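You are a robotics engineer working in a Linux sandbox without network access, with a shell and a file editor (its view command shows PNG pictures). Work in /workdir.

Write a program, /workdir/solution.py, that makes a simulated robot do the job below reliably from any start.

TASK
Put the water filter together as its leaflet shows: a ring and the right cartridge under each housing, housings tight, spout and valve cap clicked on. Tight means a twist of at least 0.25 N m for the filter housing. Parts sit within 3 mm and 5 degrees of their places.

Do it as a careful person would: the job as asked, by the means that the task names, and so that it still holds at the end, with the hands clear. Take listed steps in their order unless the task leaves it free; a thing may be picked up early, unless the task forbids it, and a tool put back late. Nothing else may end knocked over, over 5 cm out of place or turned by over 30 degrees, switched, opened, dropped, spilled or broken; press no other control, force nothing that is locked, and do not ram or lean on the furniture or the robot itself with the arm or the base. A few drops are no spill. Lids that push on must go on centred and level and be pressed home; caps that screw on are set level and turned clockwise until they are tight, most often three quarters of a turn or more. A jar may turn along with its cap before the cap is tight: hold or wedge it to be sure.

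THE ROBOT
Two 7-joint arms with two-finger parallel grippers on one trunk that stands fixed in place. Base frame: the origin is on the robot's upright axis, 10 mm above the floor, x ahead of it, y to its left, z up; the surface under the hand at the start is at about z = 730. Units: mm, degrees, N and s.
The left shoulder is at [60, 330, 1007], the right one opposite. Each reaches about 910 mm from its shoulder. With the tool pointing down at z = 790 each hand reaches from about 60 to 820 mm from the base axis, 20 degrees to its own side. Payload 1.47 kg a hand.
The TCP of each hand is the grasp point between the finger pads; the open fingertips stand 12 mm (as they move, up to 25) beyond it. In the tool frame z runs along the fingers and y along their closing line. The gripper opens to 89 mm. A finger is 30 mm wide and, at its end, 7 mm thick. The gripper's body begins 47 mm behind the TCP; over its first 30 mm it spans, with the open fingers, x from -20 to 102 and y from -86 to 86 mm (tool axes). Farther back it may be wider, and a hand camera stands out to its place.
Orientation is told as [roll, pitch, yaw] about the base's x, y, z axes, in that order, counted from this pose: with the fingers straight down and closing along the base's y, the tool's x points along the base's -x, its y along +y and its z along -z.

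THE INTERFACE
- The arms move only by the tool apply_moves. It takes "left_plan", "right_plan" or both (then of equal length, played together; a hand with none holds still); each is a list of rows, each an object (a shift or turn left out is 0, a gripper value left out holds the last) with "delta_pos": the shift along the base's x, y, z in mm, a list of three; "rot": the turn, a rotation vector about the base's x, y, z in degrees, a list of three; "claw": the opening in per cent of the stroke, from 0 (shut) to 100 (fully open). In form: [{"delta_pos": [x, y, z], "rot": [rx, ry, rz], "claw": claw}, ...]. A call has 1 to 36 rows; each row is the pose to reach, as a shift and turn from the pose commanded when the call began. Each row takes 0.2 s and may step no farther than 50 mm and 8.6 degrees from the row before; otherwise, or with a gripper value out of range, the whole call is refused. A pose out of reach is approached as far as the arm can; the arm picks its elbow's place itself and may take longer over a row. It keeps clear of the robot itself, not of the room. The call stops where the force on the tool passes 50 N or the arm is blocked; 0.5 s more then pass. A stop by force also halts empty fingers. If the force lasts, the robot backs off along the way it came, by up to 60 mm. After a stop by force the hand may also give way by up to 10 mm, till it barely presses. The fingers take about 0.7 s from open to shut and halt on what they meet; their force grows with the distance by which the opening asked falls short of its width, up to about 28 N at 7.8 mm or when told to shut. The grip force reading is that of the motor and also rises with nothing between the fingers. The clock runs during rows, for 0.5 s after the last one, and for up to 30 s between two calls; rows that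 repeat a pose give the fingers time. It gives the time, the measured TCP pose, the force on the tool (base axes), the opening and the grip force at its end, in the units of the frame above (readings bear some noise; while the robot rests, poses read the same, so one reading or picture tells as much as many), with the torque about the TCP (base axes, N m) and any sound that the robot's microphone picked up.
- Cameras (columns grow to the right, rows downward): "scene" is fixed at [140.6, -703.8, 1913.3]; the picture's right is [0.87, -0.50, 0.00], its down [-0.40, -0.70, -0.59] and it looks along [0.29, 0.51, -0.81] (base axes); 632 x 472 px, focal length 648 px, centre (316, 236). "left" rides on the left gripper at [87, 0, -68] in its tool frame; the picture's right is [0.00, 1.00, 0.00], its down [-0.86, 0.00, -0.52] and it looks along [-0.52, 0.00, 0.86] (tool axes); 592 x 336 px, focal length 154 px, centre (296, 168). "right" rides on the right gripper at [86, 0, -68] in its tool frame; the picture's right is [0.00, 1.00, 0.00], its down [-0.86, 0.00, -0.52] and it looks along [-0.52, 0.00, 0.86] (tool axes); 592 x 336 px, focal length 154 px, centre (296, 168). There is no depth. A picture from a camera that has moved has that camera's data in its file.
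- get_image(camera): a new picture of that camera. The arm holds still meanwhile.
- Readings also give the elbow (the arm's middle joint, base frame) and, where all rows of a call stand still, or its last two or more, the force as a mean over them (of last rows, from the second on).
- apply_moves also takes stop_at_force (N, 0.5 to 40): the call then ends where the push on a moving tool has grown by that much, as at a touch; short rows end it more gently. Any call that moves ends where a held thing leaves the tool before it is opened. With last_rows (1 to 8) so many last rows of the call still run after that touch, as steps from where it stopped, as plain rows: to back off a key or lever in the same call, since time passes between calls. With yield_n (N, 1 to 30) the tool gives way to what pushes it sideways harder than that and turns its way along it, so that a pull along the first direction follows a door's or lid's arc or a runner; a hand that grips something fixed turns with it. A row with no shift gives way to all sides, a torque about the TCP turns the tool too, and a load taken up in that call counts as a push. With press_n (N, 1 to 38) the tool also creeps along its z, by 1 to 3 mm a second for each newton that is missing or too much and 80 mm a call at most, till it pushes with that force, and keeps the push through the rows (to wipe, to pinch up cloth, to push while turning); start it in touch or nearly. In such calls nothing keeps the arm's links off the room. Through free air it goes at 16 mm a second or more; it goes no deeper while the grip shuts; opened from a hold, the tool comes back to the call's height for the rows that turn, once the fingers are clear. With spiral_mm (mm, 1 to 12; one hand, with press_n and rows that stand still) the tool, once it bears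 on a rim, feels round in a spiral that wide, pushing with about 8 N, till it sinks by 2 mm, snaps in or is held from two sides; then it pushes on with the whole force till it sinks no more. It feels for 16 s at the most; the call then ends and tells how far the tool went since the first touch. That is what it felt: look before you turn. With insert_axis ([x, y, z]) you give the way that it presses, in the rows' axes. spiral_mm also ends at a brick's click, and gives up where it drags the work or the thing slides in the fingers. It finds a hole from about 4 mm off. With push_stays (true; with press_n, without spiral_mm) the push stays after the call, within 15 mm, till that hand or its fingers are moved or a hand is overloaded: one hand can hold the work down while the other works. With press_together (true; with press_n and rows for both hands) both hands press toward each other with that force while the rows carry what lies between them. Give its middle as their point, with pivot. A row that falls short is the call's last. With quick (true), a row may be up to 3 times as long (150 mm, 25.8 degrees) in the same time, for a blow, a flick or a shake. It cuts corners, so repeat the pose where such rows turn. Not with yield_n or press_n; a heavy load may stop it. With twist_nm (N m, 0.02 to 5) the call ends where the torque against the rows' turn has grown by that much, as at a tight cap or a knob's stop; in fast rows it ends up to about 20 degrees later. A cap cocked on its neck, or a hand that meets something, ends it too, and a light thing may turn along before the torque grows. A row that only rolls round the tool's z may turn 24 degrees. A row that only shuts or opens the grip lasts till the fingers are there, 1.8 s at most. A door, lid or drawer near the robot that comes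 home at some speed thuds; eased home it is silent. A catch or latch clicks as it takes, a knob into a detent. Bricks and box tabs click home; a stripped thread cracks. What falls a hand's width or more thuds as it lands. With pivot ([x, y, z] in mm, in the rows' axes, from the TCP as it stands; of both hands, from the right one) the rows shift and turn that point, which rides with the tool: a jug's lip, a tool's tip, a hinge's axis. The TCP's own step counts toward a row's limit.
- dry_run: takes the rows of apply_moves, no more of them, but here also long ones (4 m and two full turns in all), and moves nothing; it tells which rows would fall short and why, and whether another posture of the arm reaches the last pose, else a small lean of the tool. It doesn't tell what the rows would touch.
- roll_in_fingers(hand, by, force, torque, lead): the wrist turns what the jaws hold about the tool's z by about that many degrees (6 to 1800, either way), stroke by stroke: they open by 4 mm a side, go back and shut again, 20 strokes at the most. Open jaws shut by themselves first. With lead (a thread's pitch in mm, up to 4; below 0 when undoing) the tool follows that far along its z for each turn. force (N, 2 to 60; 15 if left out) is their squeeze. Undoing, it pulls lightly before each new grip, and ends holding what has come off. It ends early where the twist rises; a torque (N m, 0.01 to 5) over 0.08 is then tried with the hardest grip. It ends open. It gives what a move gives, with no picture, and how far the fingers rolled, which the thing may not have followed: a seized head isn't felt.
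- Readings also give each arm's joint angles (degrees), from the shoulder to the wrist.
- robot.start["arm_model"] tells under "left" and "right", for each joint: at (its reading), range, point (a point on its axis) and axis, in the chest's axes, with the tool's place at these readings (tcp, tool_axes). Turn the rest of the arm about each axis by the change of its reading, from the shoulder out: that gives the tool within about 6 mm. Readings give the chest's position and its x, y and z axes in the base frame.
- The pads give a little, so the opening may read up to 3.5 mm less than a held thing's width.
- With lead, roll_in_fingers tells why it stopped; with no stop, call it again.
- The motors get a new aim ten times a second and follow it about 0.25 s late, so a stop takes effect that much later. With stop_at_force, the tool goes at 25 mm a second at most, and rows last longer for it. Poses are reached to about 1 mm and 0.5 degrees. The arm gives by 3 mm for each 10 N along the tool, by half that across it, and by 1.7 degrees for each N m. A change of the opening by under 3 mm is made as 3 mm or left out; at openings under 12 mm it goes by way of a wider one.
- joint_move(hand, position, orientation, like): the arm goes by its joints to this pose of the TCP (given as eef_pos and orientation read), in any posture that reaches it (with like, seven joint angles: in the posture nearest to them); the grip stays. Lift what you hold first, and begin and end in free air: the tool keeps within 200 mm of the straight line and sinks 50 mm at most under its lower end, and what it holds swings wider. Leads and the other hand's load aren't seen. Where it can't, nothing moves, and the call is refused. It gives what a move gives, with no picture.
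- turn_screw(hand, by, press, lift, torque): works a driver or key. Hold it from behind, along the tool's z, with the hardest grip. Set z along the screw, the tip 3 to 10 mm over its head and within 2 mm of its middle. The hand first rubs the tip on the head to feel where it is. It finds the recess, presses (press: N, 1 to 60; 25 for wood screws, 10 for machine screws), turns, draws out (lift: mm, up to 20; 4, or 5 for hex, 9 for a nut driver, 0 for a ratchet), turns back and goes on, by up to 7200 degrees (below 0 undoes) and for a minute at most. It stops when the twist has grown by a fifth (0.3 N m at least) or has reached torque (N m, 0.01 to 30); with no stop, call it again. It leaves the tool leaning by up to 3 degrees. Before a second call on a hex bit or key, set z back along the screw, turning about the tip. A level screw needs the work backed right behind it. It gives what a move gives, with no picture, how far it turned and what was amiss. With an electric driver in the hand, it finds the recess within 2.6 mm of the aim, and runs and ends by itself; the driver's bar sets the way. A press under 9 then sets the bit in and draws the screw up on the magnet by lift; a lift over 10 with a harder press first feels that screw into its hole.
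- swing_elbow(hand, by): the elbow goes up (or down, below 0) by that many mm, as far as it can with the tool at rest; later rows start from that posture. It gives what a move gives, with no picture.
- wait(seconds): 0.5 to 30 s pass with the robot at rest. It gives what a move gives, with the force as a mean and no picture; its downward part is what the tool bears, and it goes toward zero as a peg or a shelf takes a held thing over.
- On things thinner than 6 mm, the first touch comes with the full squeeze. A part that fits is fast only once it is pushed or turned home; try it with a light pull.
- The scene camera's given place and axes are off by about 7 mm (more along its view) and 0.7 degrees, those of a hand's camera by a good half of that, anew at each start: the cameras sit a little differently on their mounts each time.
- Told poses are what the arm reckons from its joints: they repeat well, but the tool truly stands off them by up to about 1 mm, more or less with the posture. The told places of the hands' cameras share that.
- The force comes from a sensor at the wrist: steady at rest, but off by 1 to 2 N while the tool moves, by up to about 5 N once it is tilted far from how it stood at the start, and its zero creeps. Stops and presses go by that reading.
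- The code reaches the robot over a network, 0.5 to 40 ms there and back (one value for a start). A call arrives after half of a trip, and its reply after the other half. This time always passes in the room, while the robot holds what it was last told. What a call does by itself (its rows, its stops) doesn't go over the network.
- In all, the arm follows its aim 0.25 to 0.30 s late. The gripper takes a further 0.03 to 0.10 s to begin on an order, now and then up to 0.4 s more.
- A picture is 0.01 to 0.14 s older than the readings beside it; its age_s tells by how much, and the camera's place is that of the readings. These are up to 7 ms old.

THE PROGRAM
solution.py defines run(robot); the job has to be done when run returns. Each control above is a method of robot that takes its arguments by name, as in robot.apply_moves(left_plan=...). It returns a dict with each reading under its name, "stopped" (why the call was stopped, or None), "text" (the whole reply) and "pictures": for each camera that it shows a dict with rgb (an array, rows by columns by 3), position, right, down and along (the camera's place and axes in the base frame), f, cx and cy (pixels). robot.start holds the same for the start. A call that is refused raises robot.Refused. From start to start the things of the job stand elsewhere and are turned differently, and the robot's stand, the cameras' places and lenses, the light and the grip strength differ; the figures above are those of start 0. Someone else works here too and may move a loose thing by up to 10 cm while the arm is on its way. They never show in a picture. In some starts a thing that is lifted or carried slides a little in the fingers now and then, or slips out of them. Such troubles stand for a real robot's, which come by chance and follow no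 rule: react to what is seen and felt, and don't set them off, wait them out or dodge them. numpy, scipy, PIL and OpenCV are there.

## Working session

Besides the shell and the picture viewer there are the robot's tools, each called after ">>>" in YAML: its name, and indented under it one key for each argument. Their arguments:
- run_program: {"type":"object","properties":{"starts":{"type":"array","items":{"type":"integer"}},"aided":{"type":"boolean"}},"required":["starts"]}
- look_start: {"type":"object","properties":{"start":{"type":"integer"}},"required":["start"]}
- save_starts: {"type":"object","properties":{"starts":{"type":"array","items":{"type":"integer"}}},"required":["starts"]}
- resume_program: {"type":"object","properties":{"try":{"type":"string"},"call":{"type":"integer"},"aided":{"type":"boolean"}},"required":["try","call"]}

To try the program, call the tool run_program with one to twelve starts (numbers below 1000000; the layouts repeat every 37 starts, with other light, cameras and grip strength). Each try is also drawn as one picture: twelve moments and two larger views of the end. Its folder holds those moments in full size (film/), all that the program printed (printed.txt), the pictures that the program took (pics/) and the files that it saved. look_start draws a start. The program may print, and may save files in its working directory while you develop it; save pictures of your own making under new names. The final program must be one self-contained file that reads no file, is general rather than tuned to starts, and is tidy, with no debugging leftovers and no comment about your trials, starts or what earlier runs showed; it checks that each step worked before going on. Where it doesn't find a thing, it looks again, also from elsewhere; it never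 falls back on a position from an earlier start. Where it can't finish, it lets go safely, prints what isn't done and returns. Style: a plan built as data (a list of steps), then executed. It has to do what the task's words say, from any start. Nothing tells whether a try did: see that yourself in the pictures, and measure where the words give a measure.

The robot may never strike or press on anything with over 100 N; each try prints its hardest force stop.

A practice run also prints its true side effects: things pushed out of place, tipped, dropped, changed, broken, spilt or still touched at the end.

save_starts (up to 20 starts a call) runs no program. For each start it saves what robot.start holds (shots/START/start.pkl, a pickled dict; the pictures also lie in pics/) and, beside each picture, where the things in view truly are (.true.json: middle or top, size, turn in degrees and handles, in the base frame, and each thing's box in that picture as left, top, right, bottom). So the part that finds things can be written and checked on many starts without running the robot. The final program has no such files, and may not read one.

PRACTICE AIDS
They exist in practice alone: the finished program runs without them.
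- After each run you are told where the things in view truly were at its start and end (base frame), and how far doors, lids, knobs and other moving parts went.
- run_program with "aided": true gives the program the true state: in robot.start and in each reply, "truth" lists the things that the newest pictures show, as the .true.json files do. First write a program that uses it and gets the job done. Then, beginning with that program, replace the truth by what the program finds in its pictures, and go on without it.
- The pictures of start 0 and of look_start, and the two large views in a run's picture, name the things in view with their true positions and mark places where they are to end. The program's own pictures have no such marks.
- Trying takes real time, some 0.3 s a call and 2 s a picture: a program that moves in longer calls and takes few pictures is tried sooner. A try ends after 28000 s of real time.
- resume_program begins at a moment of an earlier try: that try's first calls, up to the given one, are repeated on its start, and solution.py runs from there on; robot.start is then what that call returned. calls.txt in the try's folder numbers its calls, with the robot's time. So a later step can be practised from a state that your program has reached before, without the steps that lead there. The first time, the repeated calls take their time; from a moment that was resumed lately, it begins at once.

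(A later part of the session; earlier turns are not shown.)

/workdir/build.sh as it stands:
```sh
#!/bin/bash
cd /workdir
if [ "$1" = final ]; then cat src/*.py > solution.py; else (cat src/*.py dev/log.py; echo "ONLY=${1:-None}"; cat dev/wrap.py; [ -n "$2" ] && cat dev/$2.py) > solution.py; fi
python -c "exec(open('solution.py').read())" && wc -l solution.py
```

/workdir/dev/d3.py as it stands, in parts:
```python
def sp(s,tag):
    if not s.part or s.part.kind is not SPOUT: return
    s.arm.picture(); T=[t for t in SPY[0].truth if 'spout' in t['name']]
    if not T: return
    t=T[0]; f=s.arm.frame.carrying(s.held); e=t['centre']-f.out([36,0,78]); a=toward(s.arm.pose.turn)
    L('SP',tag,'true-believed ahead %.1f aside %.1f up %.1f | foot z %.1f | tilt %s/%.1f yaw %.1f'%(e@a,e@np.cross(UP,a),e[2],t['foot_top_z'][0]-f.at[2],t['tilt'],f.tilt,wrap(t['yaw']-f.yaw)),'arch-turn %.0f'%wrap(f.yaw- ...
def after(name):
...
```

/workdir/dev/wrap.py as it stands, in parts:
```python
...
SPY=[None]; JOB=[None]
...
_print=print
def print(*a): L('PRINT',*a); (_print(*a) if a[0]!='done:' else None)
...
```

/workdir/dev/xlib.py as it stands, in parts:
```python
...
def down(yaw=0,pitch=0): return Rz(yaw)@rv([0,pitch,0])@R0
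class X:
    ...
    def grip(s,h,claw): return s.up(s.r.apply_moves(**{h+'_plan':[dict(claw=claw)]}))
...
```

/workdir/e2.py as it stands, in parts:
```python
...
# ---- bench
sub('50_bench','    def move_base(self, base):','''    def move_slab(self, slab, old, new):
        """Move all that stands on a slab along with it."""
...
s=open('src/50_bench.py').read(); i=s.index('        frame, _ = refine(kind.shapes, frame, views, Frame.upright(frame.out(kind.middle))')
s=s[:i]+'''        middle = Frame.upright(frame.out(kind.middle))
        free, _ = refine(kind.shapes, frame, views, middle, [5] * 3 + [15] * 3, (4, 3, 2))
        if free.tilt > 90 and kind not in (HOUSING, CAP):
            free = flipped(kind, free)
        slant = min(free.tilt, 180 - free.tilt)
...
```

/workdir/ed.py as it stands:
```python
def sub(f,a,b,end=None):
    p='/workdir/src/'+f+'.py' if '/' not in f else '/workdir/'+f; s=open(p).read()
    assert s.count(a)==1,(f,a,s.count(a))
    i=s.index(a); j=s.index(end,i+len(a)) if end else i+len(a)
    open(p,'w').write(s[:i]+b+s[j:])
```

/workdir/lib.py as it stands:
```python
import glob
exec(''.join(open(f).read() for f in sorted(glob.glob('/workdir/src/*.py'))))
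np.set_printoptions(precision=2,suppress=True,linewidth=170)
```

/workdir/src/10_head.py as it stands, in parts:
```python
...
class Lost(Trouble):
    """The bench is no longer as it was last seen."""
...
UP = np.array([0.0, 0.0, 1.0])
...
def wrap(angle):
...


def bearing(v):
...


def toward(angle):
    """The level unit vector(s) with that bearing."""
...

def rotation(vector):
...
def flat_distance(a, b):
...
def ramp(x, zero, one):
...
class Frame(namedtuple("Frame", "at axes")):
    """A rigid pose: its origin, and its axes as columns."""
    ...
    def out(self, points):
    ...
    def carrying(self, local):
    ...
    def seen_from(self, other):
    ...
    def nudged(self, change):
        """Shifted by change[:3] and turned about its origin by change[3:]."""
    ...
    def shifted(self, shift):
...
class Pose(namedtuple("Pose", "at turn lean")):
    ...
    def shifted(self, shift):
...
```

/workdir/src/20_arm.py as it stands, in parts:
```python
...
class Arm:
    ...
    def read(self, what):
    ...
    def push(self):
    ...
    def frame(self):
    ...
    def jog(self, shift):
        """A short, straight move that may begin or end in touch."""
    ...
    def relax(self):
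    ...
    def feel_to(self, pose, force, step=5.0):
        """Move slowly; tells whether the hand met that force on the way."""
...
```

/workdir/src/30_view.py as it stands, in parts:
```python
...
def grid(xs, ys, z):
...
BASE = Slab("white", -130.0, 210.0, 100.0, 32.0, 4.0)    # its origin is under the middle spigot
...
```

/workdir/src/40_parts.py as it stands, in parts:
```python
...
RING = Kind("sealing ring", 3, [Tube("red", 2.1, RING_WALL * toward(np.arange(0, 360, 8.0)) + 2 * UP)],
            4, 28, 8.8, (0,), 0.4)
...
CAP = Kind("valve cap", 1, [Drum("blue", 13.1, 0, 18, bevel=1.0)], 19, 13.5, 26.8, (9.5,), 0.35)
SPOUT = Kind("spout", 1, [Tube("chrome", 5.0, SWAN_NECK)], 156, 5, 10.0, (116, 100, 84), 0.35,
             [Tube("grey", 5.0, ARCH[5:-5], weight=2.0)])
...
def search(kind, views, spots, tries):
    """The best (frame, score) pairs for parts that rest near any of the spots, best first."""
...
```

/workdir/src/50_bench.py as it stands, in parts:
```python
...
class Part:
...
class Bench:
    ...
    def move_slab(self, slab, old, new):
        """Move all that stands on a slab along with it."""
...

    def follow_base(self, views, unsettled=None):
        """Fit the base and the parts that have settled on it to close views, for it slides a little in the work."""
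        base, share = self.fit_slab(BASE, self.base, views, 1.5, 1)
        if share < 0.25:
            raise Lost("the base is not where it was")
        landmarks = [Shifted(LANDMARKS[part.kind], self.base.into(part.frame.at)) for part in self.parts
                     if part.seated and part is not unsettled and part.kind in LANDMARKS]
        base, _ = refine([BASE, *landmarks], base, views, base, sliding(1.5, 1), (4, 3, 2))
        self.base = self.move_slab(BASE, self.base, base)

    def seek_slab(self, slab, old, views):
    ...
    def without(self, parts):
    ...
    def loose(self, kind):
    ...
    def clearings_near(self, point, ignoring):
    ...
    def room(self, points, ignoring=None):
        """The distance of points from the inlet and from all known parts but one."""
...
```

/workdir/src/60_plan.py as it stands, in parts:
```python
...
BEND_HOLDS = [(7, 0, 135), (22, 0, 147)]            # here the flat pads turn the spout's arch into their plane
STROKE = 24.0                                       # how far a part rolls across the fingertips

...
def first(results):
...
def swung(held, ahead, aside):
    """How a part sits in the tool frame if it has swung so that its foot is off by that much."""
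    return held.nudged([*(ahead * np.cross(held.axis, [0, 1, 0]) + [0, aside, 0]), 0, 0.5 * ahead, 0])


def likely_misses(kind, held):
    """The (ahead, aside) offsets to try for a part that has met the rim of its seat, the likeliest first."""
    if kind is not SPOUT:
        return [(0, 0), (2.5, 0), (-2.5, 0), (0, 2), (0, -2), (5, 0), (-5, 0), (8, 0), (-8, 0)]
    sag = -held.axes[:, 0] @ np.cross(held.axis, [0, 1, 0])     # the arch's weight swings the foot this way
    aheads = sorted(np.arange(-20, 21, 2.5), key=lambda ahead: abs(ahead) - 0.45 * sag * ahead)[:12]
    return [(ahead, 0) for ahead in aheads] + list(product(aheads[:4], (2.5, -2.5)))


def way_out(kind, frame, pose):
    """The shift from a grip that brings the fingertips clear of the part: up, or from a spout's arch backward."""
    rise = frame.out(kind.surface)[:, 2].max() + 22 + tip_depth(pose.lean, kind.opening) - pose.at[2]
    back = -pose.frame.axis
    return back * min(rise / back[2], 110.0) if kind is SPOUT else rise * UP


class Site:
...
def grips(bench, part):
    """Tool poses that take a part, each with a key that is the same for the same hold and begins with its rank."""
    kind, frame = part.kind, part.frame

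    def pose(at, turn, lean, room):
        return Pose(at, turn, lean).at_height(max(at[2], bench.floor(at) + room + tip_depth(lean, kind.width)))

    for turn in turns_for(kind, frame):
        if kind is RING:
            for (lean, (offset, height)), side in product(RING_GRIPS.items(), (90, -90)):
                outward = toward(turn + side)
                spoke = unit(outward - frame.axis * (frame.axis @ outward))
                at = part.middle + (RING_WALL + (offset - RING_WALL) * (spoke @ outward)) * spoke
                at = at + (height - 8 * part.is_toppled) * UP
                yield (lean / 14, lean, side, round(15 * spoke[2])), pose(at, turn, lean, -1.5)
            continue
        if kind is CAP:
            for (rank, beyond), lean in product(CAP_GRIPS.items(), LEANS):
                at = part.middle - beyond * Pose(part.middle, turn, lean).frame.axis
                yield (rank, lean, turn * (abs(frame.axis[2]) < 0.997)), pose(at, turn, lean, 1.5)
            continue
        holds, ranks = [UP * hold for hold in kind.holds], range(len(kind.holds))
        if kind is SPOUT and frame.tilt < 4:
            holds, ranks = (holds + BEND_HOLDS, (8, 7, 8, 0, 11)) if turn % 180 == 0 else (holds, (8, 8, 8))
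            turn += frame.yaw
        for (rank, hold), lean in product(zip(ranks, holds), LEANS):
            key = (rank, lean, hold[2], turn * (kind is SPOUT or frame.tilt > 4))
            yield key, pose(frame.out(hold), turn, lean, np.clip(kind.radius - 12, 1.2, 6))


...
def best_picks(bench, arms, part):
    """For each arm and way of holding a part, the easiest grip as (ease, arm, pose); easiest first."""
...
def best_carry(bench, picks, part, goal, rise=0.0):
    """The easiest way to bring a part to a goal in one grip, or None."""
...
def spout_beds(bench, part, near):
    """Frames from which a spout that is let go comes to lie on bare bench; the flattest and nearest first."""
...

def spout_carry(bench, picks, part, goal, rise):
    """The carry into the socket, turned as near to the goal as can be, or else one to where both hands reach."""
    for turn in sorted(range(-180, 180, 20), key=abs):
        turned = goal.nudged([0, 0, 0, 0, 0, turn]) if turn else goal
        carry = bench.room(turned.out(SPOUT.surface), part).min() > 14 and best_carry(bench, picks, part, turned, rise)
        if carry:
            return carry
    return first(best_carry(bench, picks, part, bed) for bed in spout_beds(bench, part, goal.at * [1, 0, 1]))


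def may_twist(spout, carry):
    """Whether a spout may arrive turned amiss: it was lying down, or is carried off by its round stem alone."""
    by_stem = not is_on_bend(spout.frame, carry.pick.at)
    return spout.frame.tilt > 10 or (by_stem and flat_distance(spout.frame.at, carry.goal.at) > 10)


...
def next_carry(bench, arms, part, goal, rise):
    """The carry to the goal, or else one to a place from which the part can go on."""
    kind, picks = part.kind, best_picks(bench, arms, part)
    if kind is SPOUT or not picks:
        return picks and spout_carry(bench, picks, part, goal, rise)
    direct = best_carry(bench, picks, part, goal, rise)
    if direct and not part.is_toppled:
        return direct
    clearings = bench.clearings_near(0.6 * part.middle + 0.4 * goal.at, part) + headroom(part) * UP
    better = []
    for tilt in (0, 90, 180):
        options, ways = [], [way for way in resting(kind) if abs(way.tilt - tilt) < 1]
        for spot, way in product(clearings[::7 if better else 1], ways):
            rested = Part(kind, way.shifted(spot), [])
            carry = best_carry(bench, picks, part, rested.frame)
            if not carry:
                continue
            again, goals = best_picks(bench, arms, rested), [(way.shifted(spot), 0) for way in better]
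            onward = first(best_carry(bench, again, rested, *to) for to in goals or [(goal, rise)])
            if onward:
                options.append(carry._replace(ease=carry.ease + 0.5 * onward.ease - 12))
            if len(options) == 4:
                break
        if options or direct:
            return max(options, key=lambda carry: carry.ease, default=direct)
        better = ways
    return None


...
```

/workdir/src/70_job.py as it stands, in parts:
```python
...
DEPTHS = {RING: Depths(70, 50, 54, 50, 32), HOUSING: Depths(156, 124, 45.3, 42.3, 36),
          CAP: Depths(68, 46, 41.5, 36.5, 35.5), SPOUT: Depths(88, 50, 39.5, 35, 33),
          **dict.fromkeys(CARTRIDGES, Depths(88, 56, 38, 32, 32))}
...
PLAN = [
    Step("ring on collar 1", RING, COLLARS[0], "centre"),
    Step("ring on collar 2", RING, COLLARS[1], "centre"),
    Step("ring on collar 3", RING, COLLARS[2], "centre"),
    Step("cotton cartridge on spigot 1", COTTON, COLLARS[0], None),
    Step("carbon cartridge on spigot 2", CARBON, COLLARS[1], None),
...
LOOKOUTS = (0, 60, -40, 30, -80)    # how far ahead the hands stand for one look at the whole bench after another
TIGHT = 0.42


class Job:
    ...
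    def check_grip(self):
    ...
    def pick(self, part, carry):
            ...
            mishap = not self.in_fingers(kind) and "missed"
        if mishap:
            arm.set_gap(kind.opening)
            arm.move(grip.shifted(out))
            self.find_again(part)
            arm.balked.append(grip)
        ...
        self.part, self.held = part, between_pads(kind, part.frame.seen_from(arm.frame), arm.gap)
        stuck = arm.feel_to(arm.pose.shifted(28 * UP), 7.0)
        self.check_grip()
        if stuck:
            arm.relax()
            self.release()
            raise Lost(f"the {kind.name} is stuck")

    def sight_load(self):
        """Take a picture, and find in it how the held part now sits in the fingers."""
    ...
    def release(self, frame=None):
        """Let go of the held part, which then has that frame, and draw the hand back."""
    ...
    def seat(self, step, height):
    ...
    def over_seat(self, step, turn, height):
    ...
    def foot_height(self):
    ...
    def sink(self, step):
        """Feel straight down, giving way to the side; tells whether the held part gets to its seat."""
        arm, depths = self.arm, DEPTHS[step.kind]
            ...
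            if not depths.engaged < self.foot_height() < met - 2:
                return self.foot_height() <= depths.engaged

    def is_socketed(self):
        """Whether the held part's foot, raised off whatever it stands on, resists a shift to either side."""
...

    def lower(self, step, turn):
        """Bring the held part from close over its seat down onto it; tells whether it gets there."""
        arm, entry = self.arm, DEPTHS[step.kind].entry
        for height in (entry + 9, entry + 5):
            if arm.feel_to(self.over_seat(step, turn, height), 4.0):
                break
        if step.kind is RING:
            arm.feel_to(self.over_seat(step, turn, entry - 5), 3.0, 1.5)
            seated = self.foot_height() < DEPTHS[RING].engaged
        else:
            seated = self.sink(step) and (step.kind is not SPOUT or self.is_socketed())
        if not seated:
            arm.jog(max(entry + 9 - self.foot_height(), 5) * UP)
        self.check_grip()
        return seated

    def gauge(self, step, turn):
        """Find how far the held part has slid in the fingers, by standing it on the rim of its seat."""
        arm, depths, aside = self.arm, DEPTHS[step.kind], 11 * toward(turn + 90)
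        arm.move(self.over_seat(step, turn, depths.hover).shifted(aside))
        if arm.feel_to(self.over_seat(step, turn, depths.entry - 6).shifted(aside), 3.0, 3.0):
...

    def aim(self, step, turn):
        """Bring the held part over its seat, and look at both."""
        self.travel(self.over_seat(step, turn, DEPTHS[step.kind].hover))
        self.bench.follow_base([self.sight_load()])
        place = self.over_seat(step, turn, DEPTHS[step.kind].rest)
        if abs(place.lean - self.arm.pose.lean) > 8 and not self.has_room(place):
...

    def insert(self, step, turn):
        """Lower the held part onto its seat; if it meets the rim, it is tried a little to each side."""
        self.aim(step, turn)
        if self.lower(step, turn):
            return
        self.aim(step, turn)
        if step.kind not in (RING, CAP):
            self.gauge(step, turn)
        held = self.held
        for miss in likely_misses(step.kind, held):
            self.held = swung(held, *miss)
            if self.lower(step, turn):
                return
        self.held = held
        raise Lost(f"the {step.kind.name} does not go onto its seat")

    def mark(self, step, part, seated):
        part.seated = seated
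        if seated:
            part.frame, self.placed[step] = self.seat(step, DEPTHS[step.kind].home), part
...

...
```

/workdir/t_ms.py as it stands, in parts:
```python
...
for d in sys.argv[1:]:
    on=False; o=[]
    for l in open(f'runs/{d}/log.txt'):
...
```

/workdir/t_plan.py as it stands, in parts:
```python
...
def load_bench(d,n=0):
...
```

```bash
cd /workdir && export OMP_NUM_THREADS=1; python t_ms.py 029_start83 2>&1 | tail -5 | cut -c1-600; sed -i 's/on=False; o=\[\]/on=False; o=[]; pre=np.zeros(3)/' t_ms.py; python t_ms.py 029_start83 | cut -c1-700; grep -E "^## (SP)" runs/029_start83/log.txt | sed 's/## SP//; s/true-believed//; s/array//g; s/np\.//g; s/\.0\([],]\)/\1/g; s/arch-turn//' | cut -c1-100 | sed -n 12,30p
python - <<'E'
import glob,re,collections
D=collections.defaultdict(list)
for f in glob.glob('runs/02[5-9]_*/log.txt'):
    Ls=open(f).read().split('\n'); k=None
    for i,l in enumerate(Ls):
        if l.startswith('## > pick'): k=l.split()[3]
        if "'stop_at_force': 7.0" in l:
            F=lambda l: eval(re.search(r' F(\[.*?\])',l)[1])[2]
            j=i-1
            while 'stop_at_force' not in Ls[j]: j-=1
            j-=1
            while ' F[' not in Ls[j]: j-=1
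            D[k].append(round(F(l)-F(Ls[j]),1))
for k,v in D.items(): v=sorted(v); print(k,len(v),v[:6],v[len(v)//2],v[-2:])
E
```

```text
Traceback (most recent call last):
  File "/workdir/t_ms.py", line 17, in <module>
    print(d,'before',pre[:2],*o)
                     ^^^
NameError: name 'pre' is not defined. Did you mean: 're'?
029_start83 before [0. 0.] 
PICK foot(661.9,-489.8) turn85 sock(716.5,-179.1|0.70) 717,-178:54 turn85 sock(716.5,-178.9|0.71) 716,-179:50 717,-176:50 716,-182:32 716,-174:50 715,-185:33 717,-172:51 715,-186:33 717,-169:51 715,-189:33 717,-167:51 716,-190:32 719,-165:51 714,-179:32 719,-180:33 714,-176:33 720,-178:33 713,-181:32 719,-181:32 714,-174:32 720,-174:32 turn180 
PICK foot(763.2,-71.8) turn30 
PICK foot(784.5,27.9) turn168 sock(716.2,-179.1|0.98) 716,-180:54 turn168 sock(716.1,-178.7|0.96) 716,-179:50 715,-179:49 719,-179:50 711,-178:49 721,-180:32 IN(720.8,-179.8) 
PICK foot(715.6,-177.9) turn-5 sock(715.2,-178.1|1.00) 716,-177:35 IN(715.8,-177.9)
 sink  ahead -5.0 aside 1.0 up 1.8 | foot z 0.8 | tilt 1/0.1 yaw 6.0  -90 hold [ 0.   1.9 88.9]
 sink  ahead -11.0 aside 0.7 up 2.9 | foot z 1.8 | tilt 9/0.1 yaw 6.5  -90 hold [-0.  -2.6 89. ]
 sink  ahead -3.9 aside 0.7 up 1.8 | foot z 0.8 | tilt 2/0.1 yaw 6.0  -90 hold [ 0.   2.5 89.2]
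 sink  ahead -11.9 aside 0.9 up 3.5 | foot z 2.5 | tilt 10/0.2 yaw 5.8  -90 hold [-0.  -3.1 89.3]
 sink  ahead -2.7 aside 0.0 up 2.1 | foot z 1.0 | tilt 3/0.2 yaw 6.1  -90 hold [ 0.   3.  89.5]
 sink  ahead -7.7 aside 2.6 up 1.5 | foot z 1.5 | tilt 4/0.1 yaw 6.2  -90 hold [-2.5 -0.3 88.4]
 sink  ahead -7.7 aside -2.1 up 2.0 | foot z 1.1 | tilt 5/0.2 yaw 6.2  -90 hold [ 2.5 -0.3 88.4]
 sink  ahead -7.7 aside 3.4 up 1.9 | foot z 0.9 | tilt 5/0.3 yaw 6.5  -90 hold [-2.5  0.2 88.4]
 sink  ahead -7.7 aside -2.0 up 1.3 | foot z -0.0 | tilt 5/0.4 yaw 6.0  -90 hold [ 2.5  0.2 88.4]
 sink  ahead -8.5 aside 3.4 up 2.5 | foot z 1.4 | tilt 8/0.1 yaw 5.9  -90 hold [-2.5 -0.9 88.4]
 sink  ahead -9.1 aside -1.5 up 2.4 | foot z 1.3 | tilt 8/0.1 yaw 6.0  -90 hold [ 2.5 -0.9 88.4]
 sink  ahead -6.8 aside 3.1 up 1.3 | foot z 0.4 | tilt 5/0.2 yaw 6.5  -90 hold [-2.5  0.8 88.5]
 sink  ahead -6.5 aside -2.0 up 1.3 | foot z 0.4 | tilt 5/0.3 yaw 7.0  -90 hold [ 2.5  0.8 88.5]
 sight_load  ahead -2.5 aside 0.4 up 7.6 | foot z 4.5 | tilt 68/59.9 yaw 3.0  -90 hold [-0.  -0.3 88
 pick  ahead 0.5 aside -0.5 up 2.5 | foot z -11.3 | tilt 92/90.7 yaw 0.9  90 hold [ -0.5 -23.3  83.2
 sight_load  ahead 1.0 aside -0.5 up 2.2 | foot z -7.4 | tilt 90/89.1 yaw 1.2  90 hold [ -0.5 -23.3 
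 pick  ahead 0.9 aside -0.5 up 1.4 | foot z -7.8 | tilt 92/89.1 yaw -0.0  90 hold [  1.  -23.6 115.7
 sight_load  ahead 1.6 aside -0.9 up -1.2 | foot z -1.3 | tilt 3/0.3 yaw 2.7  88 hold [  1.  -23.6 1
 sink  ahead 1.4 aside -1.3 up -0.8 | foot z -1.7 | tilt 3/0.1 yaw 2.3  88 hold [  1.  -23.6 115.7]
sealing 113 [-0.7, -0.7, -0.6, -0.6, -0.6, -0.6] -0.1 [0.3, 0.4]
cotton 36 [-1.1, -1.1, -0.9, -0.8, -0.7, -0.6] -0.3 [0.0, 0.1]
carbon 35 [-1.2, -1.1, -1.0, -1.0, -1.0, -0.9] -0.7 [-0.3, -0.2]
ceramic 35 [-1.4, -1.3, -1.2, -1.2, -1.2, -1.2] -1.0 [-0.7, -0.4]
housing 123 [-1.5, -1.4, -1.3, -1.3, -1.3, -1.2] -0.9 [-0.4, -0.4]
valve 37 [-0.6, -0.5, -0.5, -0.5, -0.5, -0.4] -0.2 [0.1, 0.1]
spout 83 [-4.2, -1.2, -1.0, -0.9, -0.9, -0.9] -0.6 [0.1, 0.1]
```

```bash
cd /workdir && cat > e1.py <<'E'
from ed import sub
sub('60_plan','def likely_misses(kind, held):','''def likeliest_miss(kind, held, failures):
    """The (ahead, aside) offset to try next for a part that has missed its seat, or None.

    failures lists the offsets that were tried, each with where the part's foot came down.
    """
    if kind is not SPOUT:
        return first(NEAR_MISSES[len(failures):])
    offsets = grid(np.arange(-28, 29), np.arange(-7, 8), 0)[..., :2]
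    ahead, aside = np.moveaxis(offsets, -1, 0)
    sag = -held.axes[:, 0] @ np.cross(held.axis, [0, 1, 0])     # the arch's weight swings the foot this way
    odds = np.exp((0.45 * sag * ahead - abs(ahead)) / 7 - abs(aside) / 1.8)
    for offset, landing in failures:
        away = np.linalg.norm(offsets - offset, axis=-1)
        on_rim = ramp(away, SOCKET_RIM + 2, SOCKET_RIM - 2)
        fits = (0.03 + (on_rim if landing == "on the rim" else 1 - on_rim)) * ramp(away, 1, 3)
        odds = ndimage.gaussian_filter(odds * fits, (0.7, 0))     # each touch may shift it again
    best = ndimage.maximum_position(ndimage.gaussian_filter(odds, 1))
    return tuple(offsets[best]) if len(failures) < 20 else None


''','def way_out(')
sub('60_plan','''STROKE = 24.0 ''','''NEAR_MISSES = [(0, 0), (2.5, 0), (-2.5, 0), (0, 2), (0, -2), (5, 0), (-5, 0), (8, 0), (-8, 0)]
SOCKET_RIM = 15.0                                   # how far off the spout's foot can be and still stand on the socket
STROKE = 24.0 ''')
sub('60_plan','0, 0.5 * ahead, 0]','0, 0.4 * ahead, 0]')
sub('60_plan','''            holds, ranks = (holds + BEND_HOLDS, (8, 7, 8, 0, 11)) if turn % 180 == 0 else (holds, (8, 8, 8))
''','''            holds, ranks = (holds + BEND_HOLDS, (8, 7, 8, 0, 11)) if turn % 180 == 0 else (holds[1:], (8, 8))
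''')
sub('60_plan','def spout_carry(bench, picks, part, goal, rise):','''def socket_carry(bench, picks, spout, goal, rise):
    """The carry into the socket that leaves a spout turned as near to the goal as can be, or None."""
    goals = [goal.nudged([0, 0, 0, 0, 0, turn]) if turn else goal for turn in sorted(range(-180, 180, 20), key=abs)]
    return first(best_carry(bench, picks, spout, turned, rise) for turned in goals
                 if bench.room(turned.out(SPOUT.surface), spout).min() > 14)


def spout_relay(bench, arms, picks, spout, goal, rise):
    """A carry that lays a spout down where it can be taken on to the socket, whichever side it falls on, or None."""
    def leads_on(bed, roll):
        lying = Part(SPOUT, Frame(bed.at, rotation(UP * bearing(bed.axis)) @ rotation([0, 90, 0]) @ roll), [])
        return socket_carry(bench, best_picks(bench, arms, lying), lying, goal, rise)

    for bed in spout_beds(bench, spout, goal.at * [0.8, 0, 1]):
        carry = best_carry(bench, picks, spout, bed)
        if carry and all(leads_on(bed, rotation(UP * side)) for side in (90, -90)):
            return carry
    return None


''','def may_twist(')
sub('60_plan','''    if kind is SPOUT or not picks:
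        return picks and spout_carry(bench, picks, part, goal, rise)
''','''    if not picks:
        return None
    if kind is SPOUT:
        return socket_carry(bench, picks, part, goal, rise) or spout_relay(bench, arms, picks, part, goal, rise)
''')
sub('70_job','''        stuck = arm.feel_to(arm.pose.shifted(28 * UP), 7.0)
        self.check_grip()
        if stuck:
            arm.relax()
            self.release()
''','''        grip = arm.pose
        stuck = arm.feel_to(grip.shifted(28 * UP), 7.0) or arm.push[2] < -HEAVIEST
        self.check_grip()
        if stuck:
            arm.feel_to(grip, 9.0)
            arm.relax()
            self.release()
            arm.balked.append(grip)
''')
sub('70_job','TIGHT = 0.42\n','''TIGHT = 0.42
HEAVIEST = 2.4                      # a hand that bears more than this has lifted more than one part
''')
sub('70_job','    def lower(self, step, turn):','''    def lower(self, step, turn):
        """Bring the held part down from close over its seat; tells where its foot comes down."""
        arm, entry = self.arm, DEPTHS[step.kind].entry
        for height in (entry + 9, entry + 5):
            if arm.feel_to(self.over_seat(step, turn, height), 4.0):
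                break
        if step.kind is RING:
            arm.feel_to(self.over_seat(step, turn, entry - 5), 3.0, 1.5)
        else:
            self.sink(step)
        if self.foot_height() > DEPTHS[step.kind].engaged:
            landing = "on the rim"
        else:
            landing = "beside" if step.kind is SPOUT and not self.is_socketed() else "seated"
        if landing != "seated":
            arm.jog(max(entry + 9 - self.foot_height(), 5) * UP)
        self.check_grip()
        return landing

''','    def gauge(')
sub('70_job','''        """Feel straight down, giving way to the side; tells whether the held part gets to its seat."""''','''        """Feel straight down, giving way to the side, till the held part is on its seat or sinks no more."""''')
sub('70_job','''                return self.foot_height() <= depths.engaged
''','''                return
''')
sub('70_job','11 * toward(turn + 90)','min(step.kind.radius + 2, 11) * toward(turn + 90)')
sub('70_job','    def insert(self, step, turn):','''    def insert(self, step, turn):
        """Lower the held part onto its seat; if it misses, it is tried a little to each side."""
        self.aim(step, turn)
        if self.lower(step, turn) == "seated":
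            return
        self.aim(step, turn)
        if step.kind not in (RING, CAP):
            self.gauge(step, turn)
        held, failures = self.held, []
        while miss := likeliest_miss(step.kind, held, failures):
            self.held = swung(held, *miss)
            landing = self.lower(step, turn)
            if landing == "seated":
                return
            failures.append((miss, landing))
        self.held = held
        raise Lost(f"the {step.kind.name} does not go onto its seat")

''','    def mark(')
sub('70_job','''        self.bench.follow_base([self.sight_load()])
''','''        self.bench.follow_base([self.sight_load()], trust=0.5 if step.kind is SPOUT else 1.0)
''')
sub('50_bench','''    def follow_base(self, views, unsettled=None):
        """Fit the base and the parts that have settled on it to close views, for it slides a little in the work."""
''','''    def follow_base(self, views, unsettled=None, trust=1.0):
        """Fit the base and the parts that have settled on it to views, for it slides a little in the work.

        trust is the share of a small shift that is believed, which is less for a view from far above.
        """
''')
sub('50_bench','''        self.base = self.move_slab(BASE, self.base, base)
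''','''        if flat_distance(base.at, self.base.at) < 6:
            base = self.base.nudged(trust * np.array([*base.at - self.base.at, 0, 0, wrap(base.yaw - self.base.yaw)]))
        self.base = self.move_slab(BASE, self.base, base)
''')
E
python e1.py && sed -i "s/^hook(Job,'sink'.*/hook(Job,'sink',lambda s,r,*a:(r,'foot %.1f'%s.foot_height()))/" dev/log.py && ./build.sh && cat > t_srch.py <<'E'
from lib import *
rng=np.random.default_rng(0)
held=Frame(np.array([0,0,100.]),rotation([180,0,0])@rotation([0,0,90]))
for e in [(0,0),(3,0),(-5,0),(8,1),(-11,0),(14,0),(-18,1),(23,0),(0,3),(1,-4),(6,3),(-10,-3)]:
    F=[]; e=np.array(e,float); e0=e.copy()
    while (m:=likeliest_miss(SPOUT,held,F)):
        d=np.linalg.norm(e-m)
        if d<2.1: break
        if 13.5<d<16: e=m+(e-m)/d*18
        F.append((m,'on the rim' if d<13.5 else 'beside'))
    print(e0,len(F),m is not None,' '.join('%d,%d%s'%(*a,b[0]) for a,b in F))
E
python t_srch.py; cat t_plan.py
```

```text
2173 solution.py
[0. 0.] 0 True 
[3. 0.] 2 True 0,0o -4,0o
[-5.  0.] 1 True 0,0o
[8. 1.] 3 True 0,0o -4,0o 4,0o
[-11.   0.] 3 True 0,0o -4,0o 4,0b
[14.  0.] 2 True 0,0b -17,0b
[-18.   1.] 1 True 0,0b
[23.  0.] 3 True 0,0b -17,0b 17,0o
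[0. 3.] 5 True 0,0o -4,0o 4,0o 8,0o 0,-2o
[ 1. -4.] 11 True 0,0o -4,0o 4,0o 8,0o 0,-2o 0,2o -4,2o 4,2o -4,-2o 4,-2o -7,0o
[6. 3.] 20 False 0,0o -4,0o 4,0o 8,0o 0,-2o 0,2o -4,2o 4,2o -4,-2o 4,-2o -7,0o 0,-4o 0,4o 4,4o 0,0o 4,-4o -4,4o -4,-4o 5,0o 0,-6o
[-10.  -3.] 5 True 0,0o -4,0o 4,0b -13,0o -10,0o
from lib import *; from data import *
import time,sys
exec(open('dev/wrap.py').read().split('\n')[0]); KIND={v:k for k,v in NAMES.items()}
def load_bench(d,n=0):
    B=pickle.load(open(sorted(glob.glob(f'runs/{d}/bench*.pkl'),key=lambda f:int(f.split('bench')[1][:-4]))[n],'rb')); start,_=pickle.load(open(f'runs/{d}/meta.pkl','rb'))
    j=Job(FakeRobot(start)); b=j.bench
    b.top,b.base,b.boards,b.spots,b.clutter,b.clearings=B['top'],Frame(*B['base']),[Frame(*x) for x in B['boards']],B['spots'],B['clutter'],B['clearings']
    for n,f,s in B['parts']: b.parts.append(Part(KIND[n],Frame(*f),[])); b.parts[-1].seated=s
    for a in j.arms: a.mount=B['mounts'][a.name]
    return j
def simulate(j):
    b=j.bench; out=[]
    for step in PLAN:
        dp=DEPTHS[step.kind]; goal=j.seat(step,dp.rest)
        for k in range(4):
            options=[]
            for part in sorted(b.loose(step.kind),key=lambda p:p.frame.tilt):
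                if part.frame.tilt<45 or not options:
                    c=next_carry(b,j.arms,part,goal,dp.hover-dp.rest); options+=[(c,part)] if c else []
            if not options: out.append(step.kind.name[:3]+' FAIL'); break
            c,part=max(options,key=lambda o:o[0].ease)
            out.append('%s %s%.0f%s %.0f'%(step.kind.name[:3],c.arm.name[0].upper(),c.pick.lean,'' if c.goal is goal else '>%.0f%s'%(c.place.lean,'rest' if c.goal.tilt<1 else 'LIE'),c.ease)+(' psi%.0f h%.0f'%(wrap(part.frame.yaw-c.pick.turn),part.frame.into(c.pick.at)[2]) if step.kind is SPOUT else ''))
            part.frame=c.goal
            if c.goal is goal: part.frame=j.seat(step,dp.home); part.seated=True; break
    return out
if __name__=='__main__':
    for d in sys.argv[1:]:
        d=d.split('/')[-1]; t=time.time(); j=load_bench(d); o=simulate(j); print(d[4:],len(j.bench.parts),'%.0fs'%(time.time()-t),'|'.join(o),flush=True)
def setup(d,n=0):
    j=load_bench(d,n); start,M,arms,mk=views_of(d,globals())
    for a in j.arms: arms[a.name].mount=a.mount
    return j,j.bench,start,M,mk
def true_base(T,top=None):
    t=[t for t in T if 'base' in t['name']][0]; f=Frame.upright(t['centre'],t['yaw']); return Frame(f.out([-34,0,-28]),f.axes)
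```

```bash
cd /workdir && export OMP_NUM_THREADS=1; cat > t_lie.py <<'E'
from t_plan import *
rng=np.random.default_rng(1)
def final(d):
    j=load_bench(d); b=j.bench
    for step in PLAN[:-1]:
        p=b.loose(step.kind)[0]; p.frame=j.seat(step,DEPTHS[step.kind].home); p.seated=True
    return j,b,b.loose(SPOUT)[0]
def chain(j,b,p):
    dp=DEPTHS[SPOUT]; goal=j.seat(PLAN[-1],dp.rest); o=''
    for k in range(6):
        t=time.time(); c=next_carry(b.without([p]),j.arms,p,goal,dp.hover-dp.rest); t=time.time()-t
        if t>8: o+='(%.0fs)'%t
        if not c: return o+('NOPICK' if not best_picks(b,j.arms,p) else 'FAIL')
        if c.goal is goal and not may_twist(p,c): return o+'.'
        if flat_distance(c.goal.at,goal.at)<1: p.frame=c.goal; o+='s'
        else:
            o+='b%.0f'%c.goal.tilt; f=c.place.frame.carrying(p.frame.seen_from(c.pick.frame))
            side=90*np.sign(f.axes[:,0]@np.cross(UP,f.axis))
            p.frame=Frame(c.goal.at,rotation(UP*bearing(c.goal.axis))@rotation([0,90,0])@rotation(UP*side))
    return o+'LOOP'
for d in sys.argv[1:]:
    d=d.split('/')[-1]; j,b,p=final(d); out=[chain(j,b,p)]
    cl=b.clearings_near(j.seat(PLAN[-1],0).at,p)
    for k in range(5):
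        h=rng.uniform(0,360); at=cl[rng.integers(len(cl))]
        p.frame=Frame(at-75*toward(h)+5*UP,rotation(UP*h)@rotation([0,90,0])@rotation(UP*rng.choice([90,-90])))
        r=chain(j,b,p); out.append(r if r[-1]=='.' else r+'@%.0f,%.0f,%.0f'%(*at[:2],h))
    print(d[4:],*out,flush=True)
E
L=($(cat layouts.txt)); (timeout 560 python t_lie.py ${L[@]:0:18} > v/l1.txt 2>&1 &  timeout 560 python t_lie.py ${L[@]:18} > v/l2.txt 2>&1; wait); cat v/l1.txt v/l2.txt
```

```text
start0 . b90s. b90s. NOPICK@800,350,112 s. b90s.
start1 . s. b90s. s. b90s. s.
start2 s. s. b90s. b90s. b90s. s.
start3 . b90s. b90s. s. b90s. b90s.
start4 . s. s. b90s. b90s. b90s.
start5 s. s. s. b90s. b90s. b90s.
start6 . s. b90s. s. NOPICK@800,-490,77 s.
start7 . b90s. b90s. s. b90s. s.
start8 . b90s. s. b90s. s. s.
start9 s. NOPICK@800,-490,249 s. s. b90s. s.
start10 s. s. b90s. b90s. b90s. b90s.
start11 . s. NOPICK@880,430,93 b90s. b90s. NOPICK@800,390,239
start12 . b90s. s. s. b90s. s.
start13 . s. b90s. b90s. b90s. s.
start14 . b90s. s. b90s. s. b90s.
start15 . s. s. b90s. b90s. b90s.
start16 . b90s. b90s. b90s. s. s.
start17 s. NOPICK@880,-50,273 s. s. b90s. b90s.
start18 s. b90s. s. NOPICK@840,-330,112 b90s. b90s.
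start19 . s. b90s. s. b90s. b90s.
start20 s. b90s. b90s. b90s. b90s. s.
start21 s. s. b90s. s. b90s. b90s.
start22 . b90s. b90s. s. b90s. s.
start23 . b90s. s. s. b90s. s.
start24 . NOPICK@800,-250,99 b90s. b90s. b90s. b90s.
start25 . s. b90s. b90s. b90s. b90s.
start26 . s. NOPICK@880,-50,277 s. s. NOPICK@840,-50,135
start27 . NOPICK@760,-610,249 b90s. s. b90s. b90s.
start28 . b90s. s. s. b60s. b90s.
start29 . s. s. s. s. s.
start30 . b90s. s. s. b90s. NOPICK@800,-210,102
start31 . s. b90s. s. b90s. s.
start32 . b90s. b90s. b90s. b90s. b90s.
start33 . b90s. s. NOPICK@880,-370,45 NOPICK@800,-410,68 s.
start34 s. NOPICK@880,-170,140 s. s. b90s. s.
start35 s. NOPICK@920,230,273 s. s. b90s. b90s.
start36 s. s. b90s. b90s. s. b90s.
```

```bash
cd /workdir && cat > dev/d4.py <<'E'
_pick=Job.pick
def pick(s,part,carry):
    _pick(s,part,carry)
    rng=np.random.default_rng(int(s.bench.base.at[0]*100)+SPY[0].n)
    e=rng.uniform(5,19)*rng.choice([1,-1]),rng.uniform(-2,2)
    s.held=swung(s.held,*e); s.held=s.arm.frame.carrying(s.held).shifted(UP*rng.uniform(0,6)).seen_from(s.arm.frame); _print('need %.1f %.1f'%(-e[0],-e[1]))
Job.pick=pick
_lm=likeliest_miss
def likeliest_miss(k,h,F):
    m=_lm(k,h,F); TR[:]=F+[(m,'-')]; return m
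TR=[]
_ins=Job.insert
def ins(s,*a):
    TR[:]=[]
    try: _ins(s,*a)
    finally: _print(' '.join('%d,%d%s'%(*a,b[0]) for a,b in TR if a))
Job.insert=ins
ATTEMPTS=6
E
./build.sh "[10]" d4
```

```text
2191 solution.py
```

>>> run_program:
  starts: [94,84,92,83,109,110]
  aided: true

```text
start 94: the program ran to its end; ended at 291 s after 209 calls; force stops 0; side effects: none; picture: runs/030_start94/film.png
truly, at the start (base frame, mm): filter base middle [614.0, -103.0, 765.0], turned 41.0 degrees; cotton cartridge middle [700.0, 138.0, 791.0], turned 83.0 degrees; carbon cartridge middle [797.0, 138.0, 791.0], turned -97.0 degrees; ceramic cartridge middle [530.0, 197.0, 783.0], turned 5.0 degrees; sealing ring middle [505.0, -333.0, 755.0], turned -102.0 degrees; sealing ring middle [593.0, -351.0, 755.0], turned -102.0 degrees; sealing ring middle [681.0, -369.0, 755.0], turned -102.0 degrees; filter housing middle [628.0, 244.0, 793.0], turned -97.0 degrees; filter housing middle [718.0, 233.0, 793.0], turned -97.0 degrees; filter housing middle [807.0, 222.0, 793.0], turned -97.0 degrees; swan-neck spout middle [627.0, -445.0, 823.0], turned 168.0 degrees; valve cap middle [448.0, -393.0, 754.0], turned -13.0 degrees; seal board middle [585.0, -391.0, 751.0], turned -102.0 degrees
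truly, at the end (base frame, mm): filter base middle [614.0, -103.0, 765.0], turned 41.0 degrees; cotton cartridge middle [700.0, 138.0, 791.0], turned 83.0 degrees; carbon cartridge middle [797.0, 138.0, 791.0], turned -97.0 degrees; ceramic cartridge middle [530.0, 197.0, 783.0], turned 5.0 degrees; sealing ring middle [502.0, -332.0, 755.0], turned -102.0 degrees; sealing ring middle [590.0, -351.0, 755.0], turned -102.0 degrees; sealing ring middle [678.0, -369.0, 755.0], turned -102.0 degrees; filter housing middle [628.0, 244.0, 793.0], turned -97.0 degrees; filter housing middle [718.0, 233.0, 793.0], turned -97.0 degrees; filter housing middle [807.0, 222.0, 793.0], turned -97.0 degrees; swan-neck spout middle [724.0, 29.0, 847.0], turned 42.0 degrees; valve cap middle [446.0, -392.0, 754.0], turned -13.0 degrees; seal board middle [582.0, -390.0, 751.0], turned -102.0 degrees
need 12.8 -1.7
0,0o 4,0o -4,0b 13,0-
need 12.1 -1.7
-1,0o -5,0b 11,0o 14,0o 11,-3-

start 84: the program ran to its end; ended at 295 s after 197 calls; force stops 0; side effects: none; picture: runs/030_start84/film.png
truly, at the start (base frame, mm): filter base middle [623.0, -137.0, 774.0], turned 60.0 degrees; cotton cartridge middle [653.0, 122.0, 800.0], turned -66.0 degrees; carbon cartridge middle [746.0, 106.0, 800.0], turned -116.0 degrees; ceramic cartridge middle [573.0, 112.0, 800.0], turned -33.0 degrees; sealing ring middle [601.0, -441.0, 764.0], turned -82.0 degrees; sealing ring middle [691.0, -429.0, 764.0], turned -82.0 degrees; sealing ring middle [780.0, -417.0, 764.0], turned -82.0 degrees; filter housing middle [545.0, 200.0, 802.0], turned -88.0 degrees; filter housing middle [635.0, 204.0, 802.0], turned -88.0 degrees; filter housing middle [725.0, 208.0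, 802.0], turned -88.0 degrees; swan-neck spout middle [754.0, -506.0, 832.0], turned -172.0 degrees; valve cap middle [501.0, -449.0, 756.0], turned 58.0 degrees; cartridge board middle [637.0, 164.0, 750.0], turned -88.0 degrees
truly, at the end (base frame, mm): filter base middle [622.0, -137.0, 774.0], turned 61.0 degrees; cotton cartridge middle [653.0, 122.0, 800.0], turned -66.0 degrees; carbon cartridge middle [746.0, 106.0, 800.0], turned -116.0 degrees; ceramic cartridge middle [573.0, 112.0, 800.0], turned -33.0 degrees; sealing ring middle [596.0, -440.0, 764.0], turned -83.0 degrees; sealing ring middle [686.0, -429.0, 764.0], turned -83.0 degrees; sealing ring middle [775.0, -418.0, 764.0], turned -83.0 degrees; filter housing middle [545.0, 200.0, 802.0], turned -88.0 degrees; filter housing middle [635.0, 204.0, 802.0], turned -88.0 degrees; filter housing middle [725.0, 208.0, 802.0], turned -88.0 degrees; swan-neck spout middle [683.0, 24.0, 857.0], turned 62.0 degrees; valve cap middle [501.0, -449.0, 756.0], turned 58.0 degrees; seal board middle [690.0, -468.0, 760.0], turned -83.0 degrees; peg middle [738.0, 473.0, 787.0], turned -89.0 degrees
spout clicked on: the spout has moved
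need 9.2 -1.0
0,0o -4,0o 4,0o 8,0-
need 12.7 0.0
-1,0o -5,0b 11,0o 14,0-

start 92: the program ran to its end; ended at 327 s after 230 calls; force stops 0; side effects: none; picture: runs/030_start92/film.png
truly, at the start (base frame, mm): filter base middle [632.0, 6.0, 764.0], turned -31.0 degrees; cotton cartridge middle [652.0, 203.0, 790.0], turned 103.0 degrees; carbon cartridge middle [756.0, 215.0, 790.0], turned -93.0 degrees; ceramic cartridge middle [493.0, 210.0, 782.0], turned -175.0 degrees; sealing ring middle [545.0, -298.0, 754.0], turned -96.0 degrees; sealing ring middle [635.0, -307.0, 754.0], turned -96.0 degrees; sealing ring middle [724.0, -317.0, 754.0], turned -96.0 degrees; filter housing middle [580.0, 308.0, 792.0], turned -93.0 degrees; filter housing middle [670.0, 304.0, 792.0], turned -93.0 degrees; filter housing middle [760.0, 300.0, 792.0], turned -93.0 degrees; swan-neck spout middle [678.0, -397.0, 822.0], turned 174.0 degrees; valve cap middle [458.0, -336.0, 746.0], turned 102.0 degrees; cartridge board middle [668.0, 264.0, 740.0], turned -93.0 degrees; seal board middle [631.0, -347.0, 750.0], turned -96.0 degrees
truly, at the end (base frame, mm): filter base middle [632.0, 6.0, 764.0], turned -31.0 degrees; cotton cartridge middle [652.0, 203.0, 790.0], turned 103.0 degrees; carbon cartridge middle [756.0, 215.0, 790.0], turned -93.0 degrees; ceramic cartridge middle [493.0, 210.0, 782.0], turned -175.0 degrees; sealing ring middle [545.0, -298.0, 754.0], turned -96.0 degrees; sealing ring middle [635.0, -307.0, 754.0], turned -96.0 degrees; sealing ring middle [724.0, -317.0, 754.0], turned -96.0 degrees; filter housing middle [580.0, 308.0, 792.0], turned -93.0 degrees; filter housing middle [670.0, 304.0, 792.0],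 turned -93.0 degrees; filter housing middle [760.0, 300.0, 792.0], turned -93.0 degrees; swan-neck spout middle [791.0, -59.0, 846.0], turned -31.0 degrees; valve cap middle [458.0, -336.0, 746.0], turned 102.0 degrees; seal board middle [631.0, -347.0, 750.0], turned -96.0 degrees
need 5.4 1.0
0,0o -4,0o 4,0o 8,0-
need 14.1 1.5
-1,0b -19,0b 16,0o 20,0o 13,0o 16,-3o 16,3-

start 83: the program ran to its end; ended at 340 s after 247 calls; force stops 0; side effects: none; picture: runs/030_start83/film.png
truly, at the start (base frame, mm): filter base middle [580.0, -193.0, 767.0], turned -5.0 degrees; cotton cartridge middle [604.0, 124.0, 793.0], turned 75.0 degrees; carbon cartridge middle [689.0, 100.0, 793.0], turned -92.0 degrees; ceramic cartridge middle [509.0, 108.0, 793.0], turned -92.0 degrees; sealing ring middle [489.0, -397.0, 757.0], turned -92.0 degrees; sealing ring middle [579.0, -400.0, 757.0], turned -92.0 degrees; sealing ring middle [669.0, -404.0, 757.0], turned -92.0 degrees; filter housing middle [447.0, 179.0, 772.0], turned -179.0 degrees; filter housing middle [603.0, 189.0, 795.0], turned -92.0 degrees; filter housing middle [693.0, 185.0, 795.0], turned -92.0 degrees; swan-neck spout middle [628.0, -488.0, 825.0], turned 178.0 degrees; valve cap middle [455.0, -597.0, 749.0], turned 13.0 degrees; cartridge board middle [601.0, 149.0, 743.0], turned -92.0 degrees; seal board middle [577.0, -440.0, 753.0], turned -92.0 degrees
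truly, at the end (base frame, mm): filter base middle [580.0, -193.0, 767.0], turned -5.0 degrees; cotton cartridge middle [604.0, 124.0, 793.0], turned 75.0 degrees; carbon cartridge middle [689.0, 100.0, 793.0], turned -92.0 degrees; ceramic cartridge middle [509.0, 108.0, 793.0], turned -92.0 degrees; sealing ring middle [487.0, -396.0, 757.0], turned -93.0 degrees; sealing ring middle [577.0, -400.0, 757.0], turned -93.0 degrees; sealing ring middle [667.0, -404.0, 757.0], turned -93.0 degrees; filter housing middle [447.0, 179.0, 772.0], turned -179.0 degrees; filter housing middle [603.0, 189.0, 795.0], turned -92.0 degrees; filter housing middle [693.0, 185.0, 795.0], turned -92.0 degrees; swan-neck spout middle [751.0, -181.0, 850.0], turned -5.0 degrees; valve cap middle [455.0, -597.0, 749.0], turned 13.0 degrees; seal board middle [575.0, -440.0, 753.0], turned -93.0 degrees
need 7.1 -1.7
0,0o -4,0o 4,0o -8,0o 0,-2o 0,2o -4,2o -4,-2o 4,2o 4,-2o 7,0-
need -8.9 -1.0
-1,0o -5,0o 3,0o -9,0-

start 109: the program ran to its end; ended at 293 s after 209 calls; force stops 0; side effects: none; picture: runs/030_start109/film.png
truly, at the start (base frame, mm): filter base middle [603.0, -91.0, 768.0], turned 46.0 degrees; cotton cartridge middle [644.0, 139.0, 794.0], turned -89.0 degrees; carbon cartridge middle [751.0, 132.0, 794.0], turned 33.0 degrees; ceramic cartridge middle [466.0, 127.0, 786.0], turned -56.0 degrees; sealing ring middle [577.0, -385.0, 758.0], turned -99.0 degrees; sealing ring middle [666.0, -399.0, 758.0], turned -99.0 degrees; sealing ring middle [755.0, -413.0, 758.0], turned -99.0 degrees; filter housing middle [493.0, 223.0, 773.0], turned 179.0 degrees; filter housing middle [643.0, 224.0, 796.0], turned -89.0 degrees; filter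 housing middle [733.0, 225.0, 796.0], turned -89.0 degrees; swan-neck spout middle [704.0, -491.0, 826.0], turned 171.0 degrees; valve cap middle [548.0, -490.0, 758.0], turned -40.0 degrees; seal board middle [659.0, -438.0, 754.0], turned -99.0 degrees; cartridge board middle [644.0, 184.0, 744.0], turned -89.0 degrees
truly, at the end (base frame, mm): filter base middle [602.0, -90.0, 768.0], turned 46.0 degrees; cotton cartridge middle [644.0, 139.0, 794.0], turned -89.0 degrees; carbon cartridge middle [751.0, 132.0, 794.0], turned 33.0 degrees; ceramic cartridge middle [466.0, 127.0, 786.0], turned -56.0 degrees; sealing ring middle [577.0, -385.0, 758.0], turned -99.0 degrees; sealing ring middle [666.0, -399.0, 758.0], turned -99.0 degrees; sealing ring middle [755.0, -413.0, 758.0], turned -99.0 degrees; filter housing middle [493.0, 223.0, 773.0], turned 179.0 degrees; filter housing middle [643.0, 224.0, 796.0], turned -89.0 degrees; filter housing middle [733.0, 225.0, 796.0], turned -89.0 degrees; swan-neck spout middle [702.0, 50.0, 851.0], turned 46.0 degrees; valve cap middle [548.0, -490.0, 758.0], turned -40.0 degrees; seal board middle [659.0, -438.0, 754.0], turned -99.0 degrees
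need 12.6 0.9
1,0o 5,0o -3,0b 14,0o 11,0o 17,0-
need 12.8 -0.2
0,0o -4,0b 12,0-

start 110: the program ran to its end; ended at 267 s after 184 calls; force stops 0; side effects: none; picture: runs/030_start110/film.png
truly, at the start (base frame, mm): filter base middle [521.0, -33.0, 774.0], turned 26.0 degrees; cotton cartridge middle [541.0, 198.0, 800.0], turned 85.0 degrees; carbon cartridge middle [657.0, 181.0, 800.0], turned -97.0 degrees; ceramic cartridge middle [461.0, 216.0, 800.0], turned -126.0 degrees; sealing ring middle [437.0, -303.0, 764.0], turned -102.0 degrees; sealing ring middle [525.0, -322.0, 764.0], turned -102.0 degrees; sealing ring middle [613.0, -340.0, 764.0], turned -102.0 degrees; filter housing middle [489.0, 287.0, 802.0], turned -97.0 degrees; filter housing middle [578.0, 277.0, 802.0], turned -97.0 degrees; filter housing middle [667.0, 266.0, 802.0], turned -97.0 degrees; swan-neck spout middle [559.0, -415.0, 832.0], turned 168.0 degrees; valve cap middle [328.0, -387.0, 756.0], turned 38.0 degrees; cartridge board middle [573.0, 237.0, 750.0], turned -97.0 degrees; seal board middle [517.0, -361.0, 760.0], turned -102.0 degrees
truly, at the end (base frame, mm): filter base middle [521.0, -33.0, 774.0], turned 25.0 degrees; cotton cartridge middle [541.0, 198.0, 800.0], turned 85.0 degrees; carbon cartridge middle [657.0, 181.0, 800.0], turned -97.0 degrees; ceramic cartridge middle [461.0, 216.0, 800.0], turned -126.0 degrees; sealing ring middle [436.0, -302.0, 764.0], turned -102.0 degrees; sealing ring middle [524.0, -321.0, 764.0], turned -102.0 degrees; sealing ring middle [612.0, -339.0, 764.0], turned -102.0 degrees; filter housing middle [489.0, 287.0, 802.0], turned -97.0 degrees; filter housing middle [578.0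, 277.0, 802.0], turned -97.0 degrees; filter housing middle [667.0, 266.0, 802.0], turned -97.0 degrees; swan-neck spout middle [664.0, 63.0, 856.0], turned 25.0 degrees; valve cap middle [328.0, -387.0, 756.0], turned 38.0 degrees; seal board middle [515.0, -360.0, 760.0], turned -102.0 degrees; cartridge board middle [573.0, 237.0, 750.0], turned -97.0 degrees; peg middle [715.0, 532.0, 787.0], turned -97.0 degrees; thumb nut middle [718.0, 477.0, 762.0], turned -97.0 degrees
need -12.9 0.7
0,0o 4,0b -12,0-
need 12.7 -0.6
-1,0o -5,0b 11,0o 14,0-
```

```bash
cd /workdir && ./build.sh
```

```text
2173 solution.py
```

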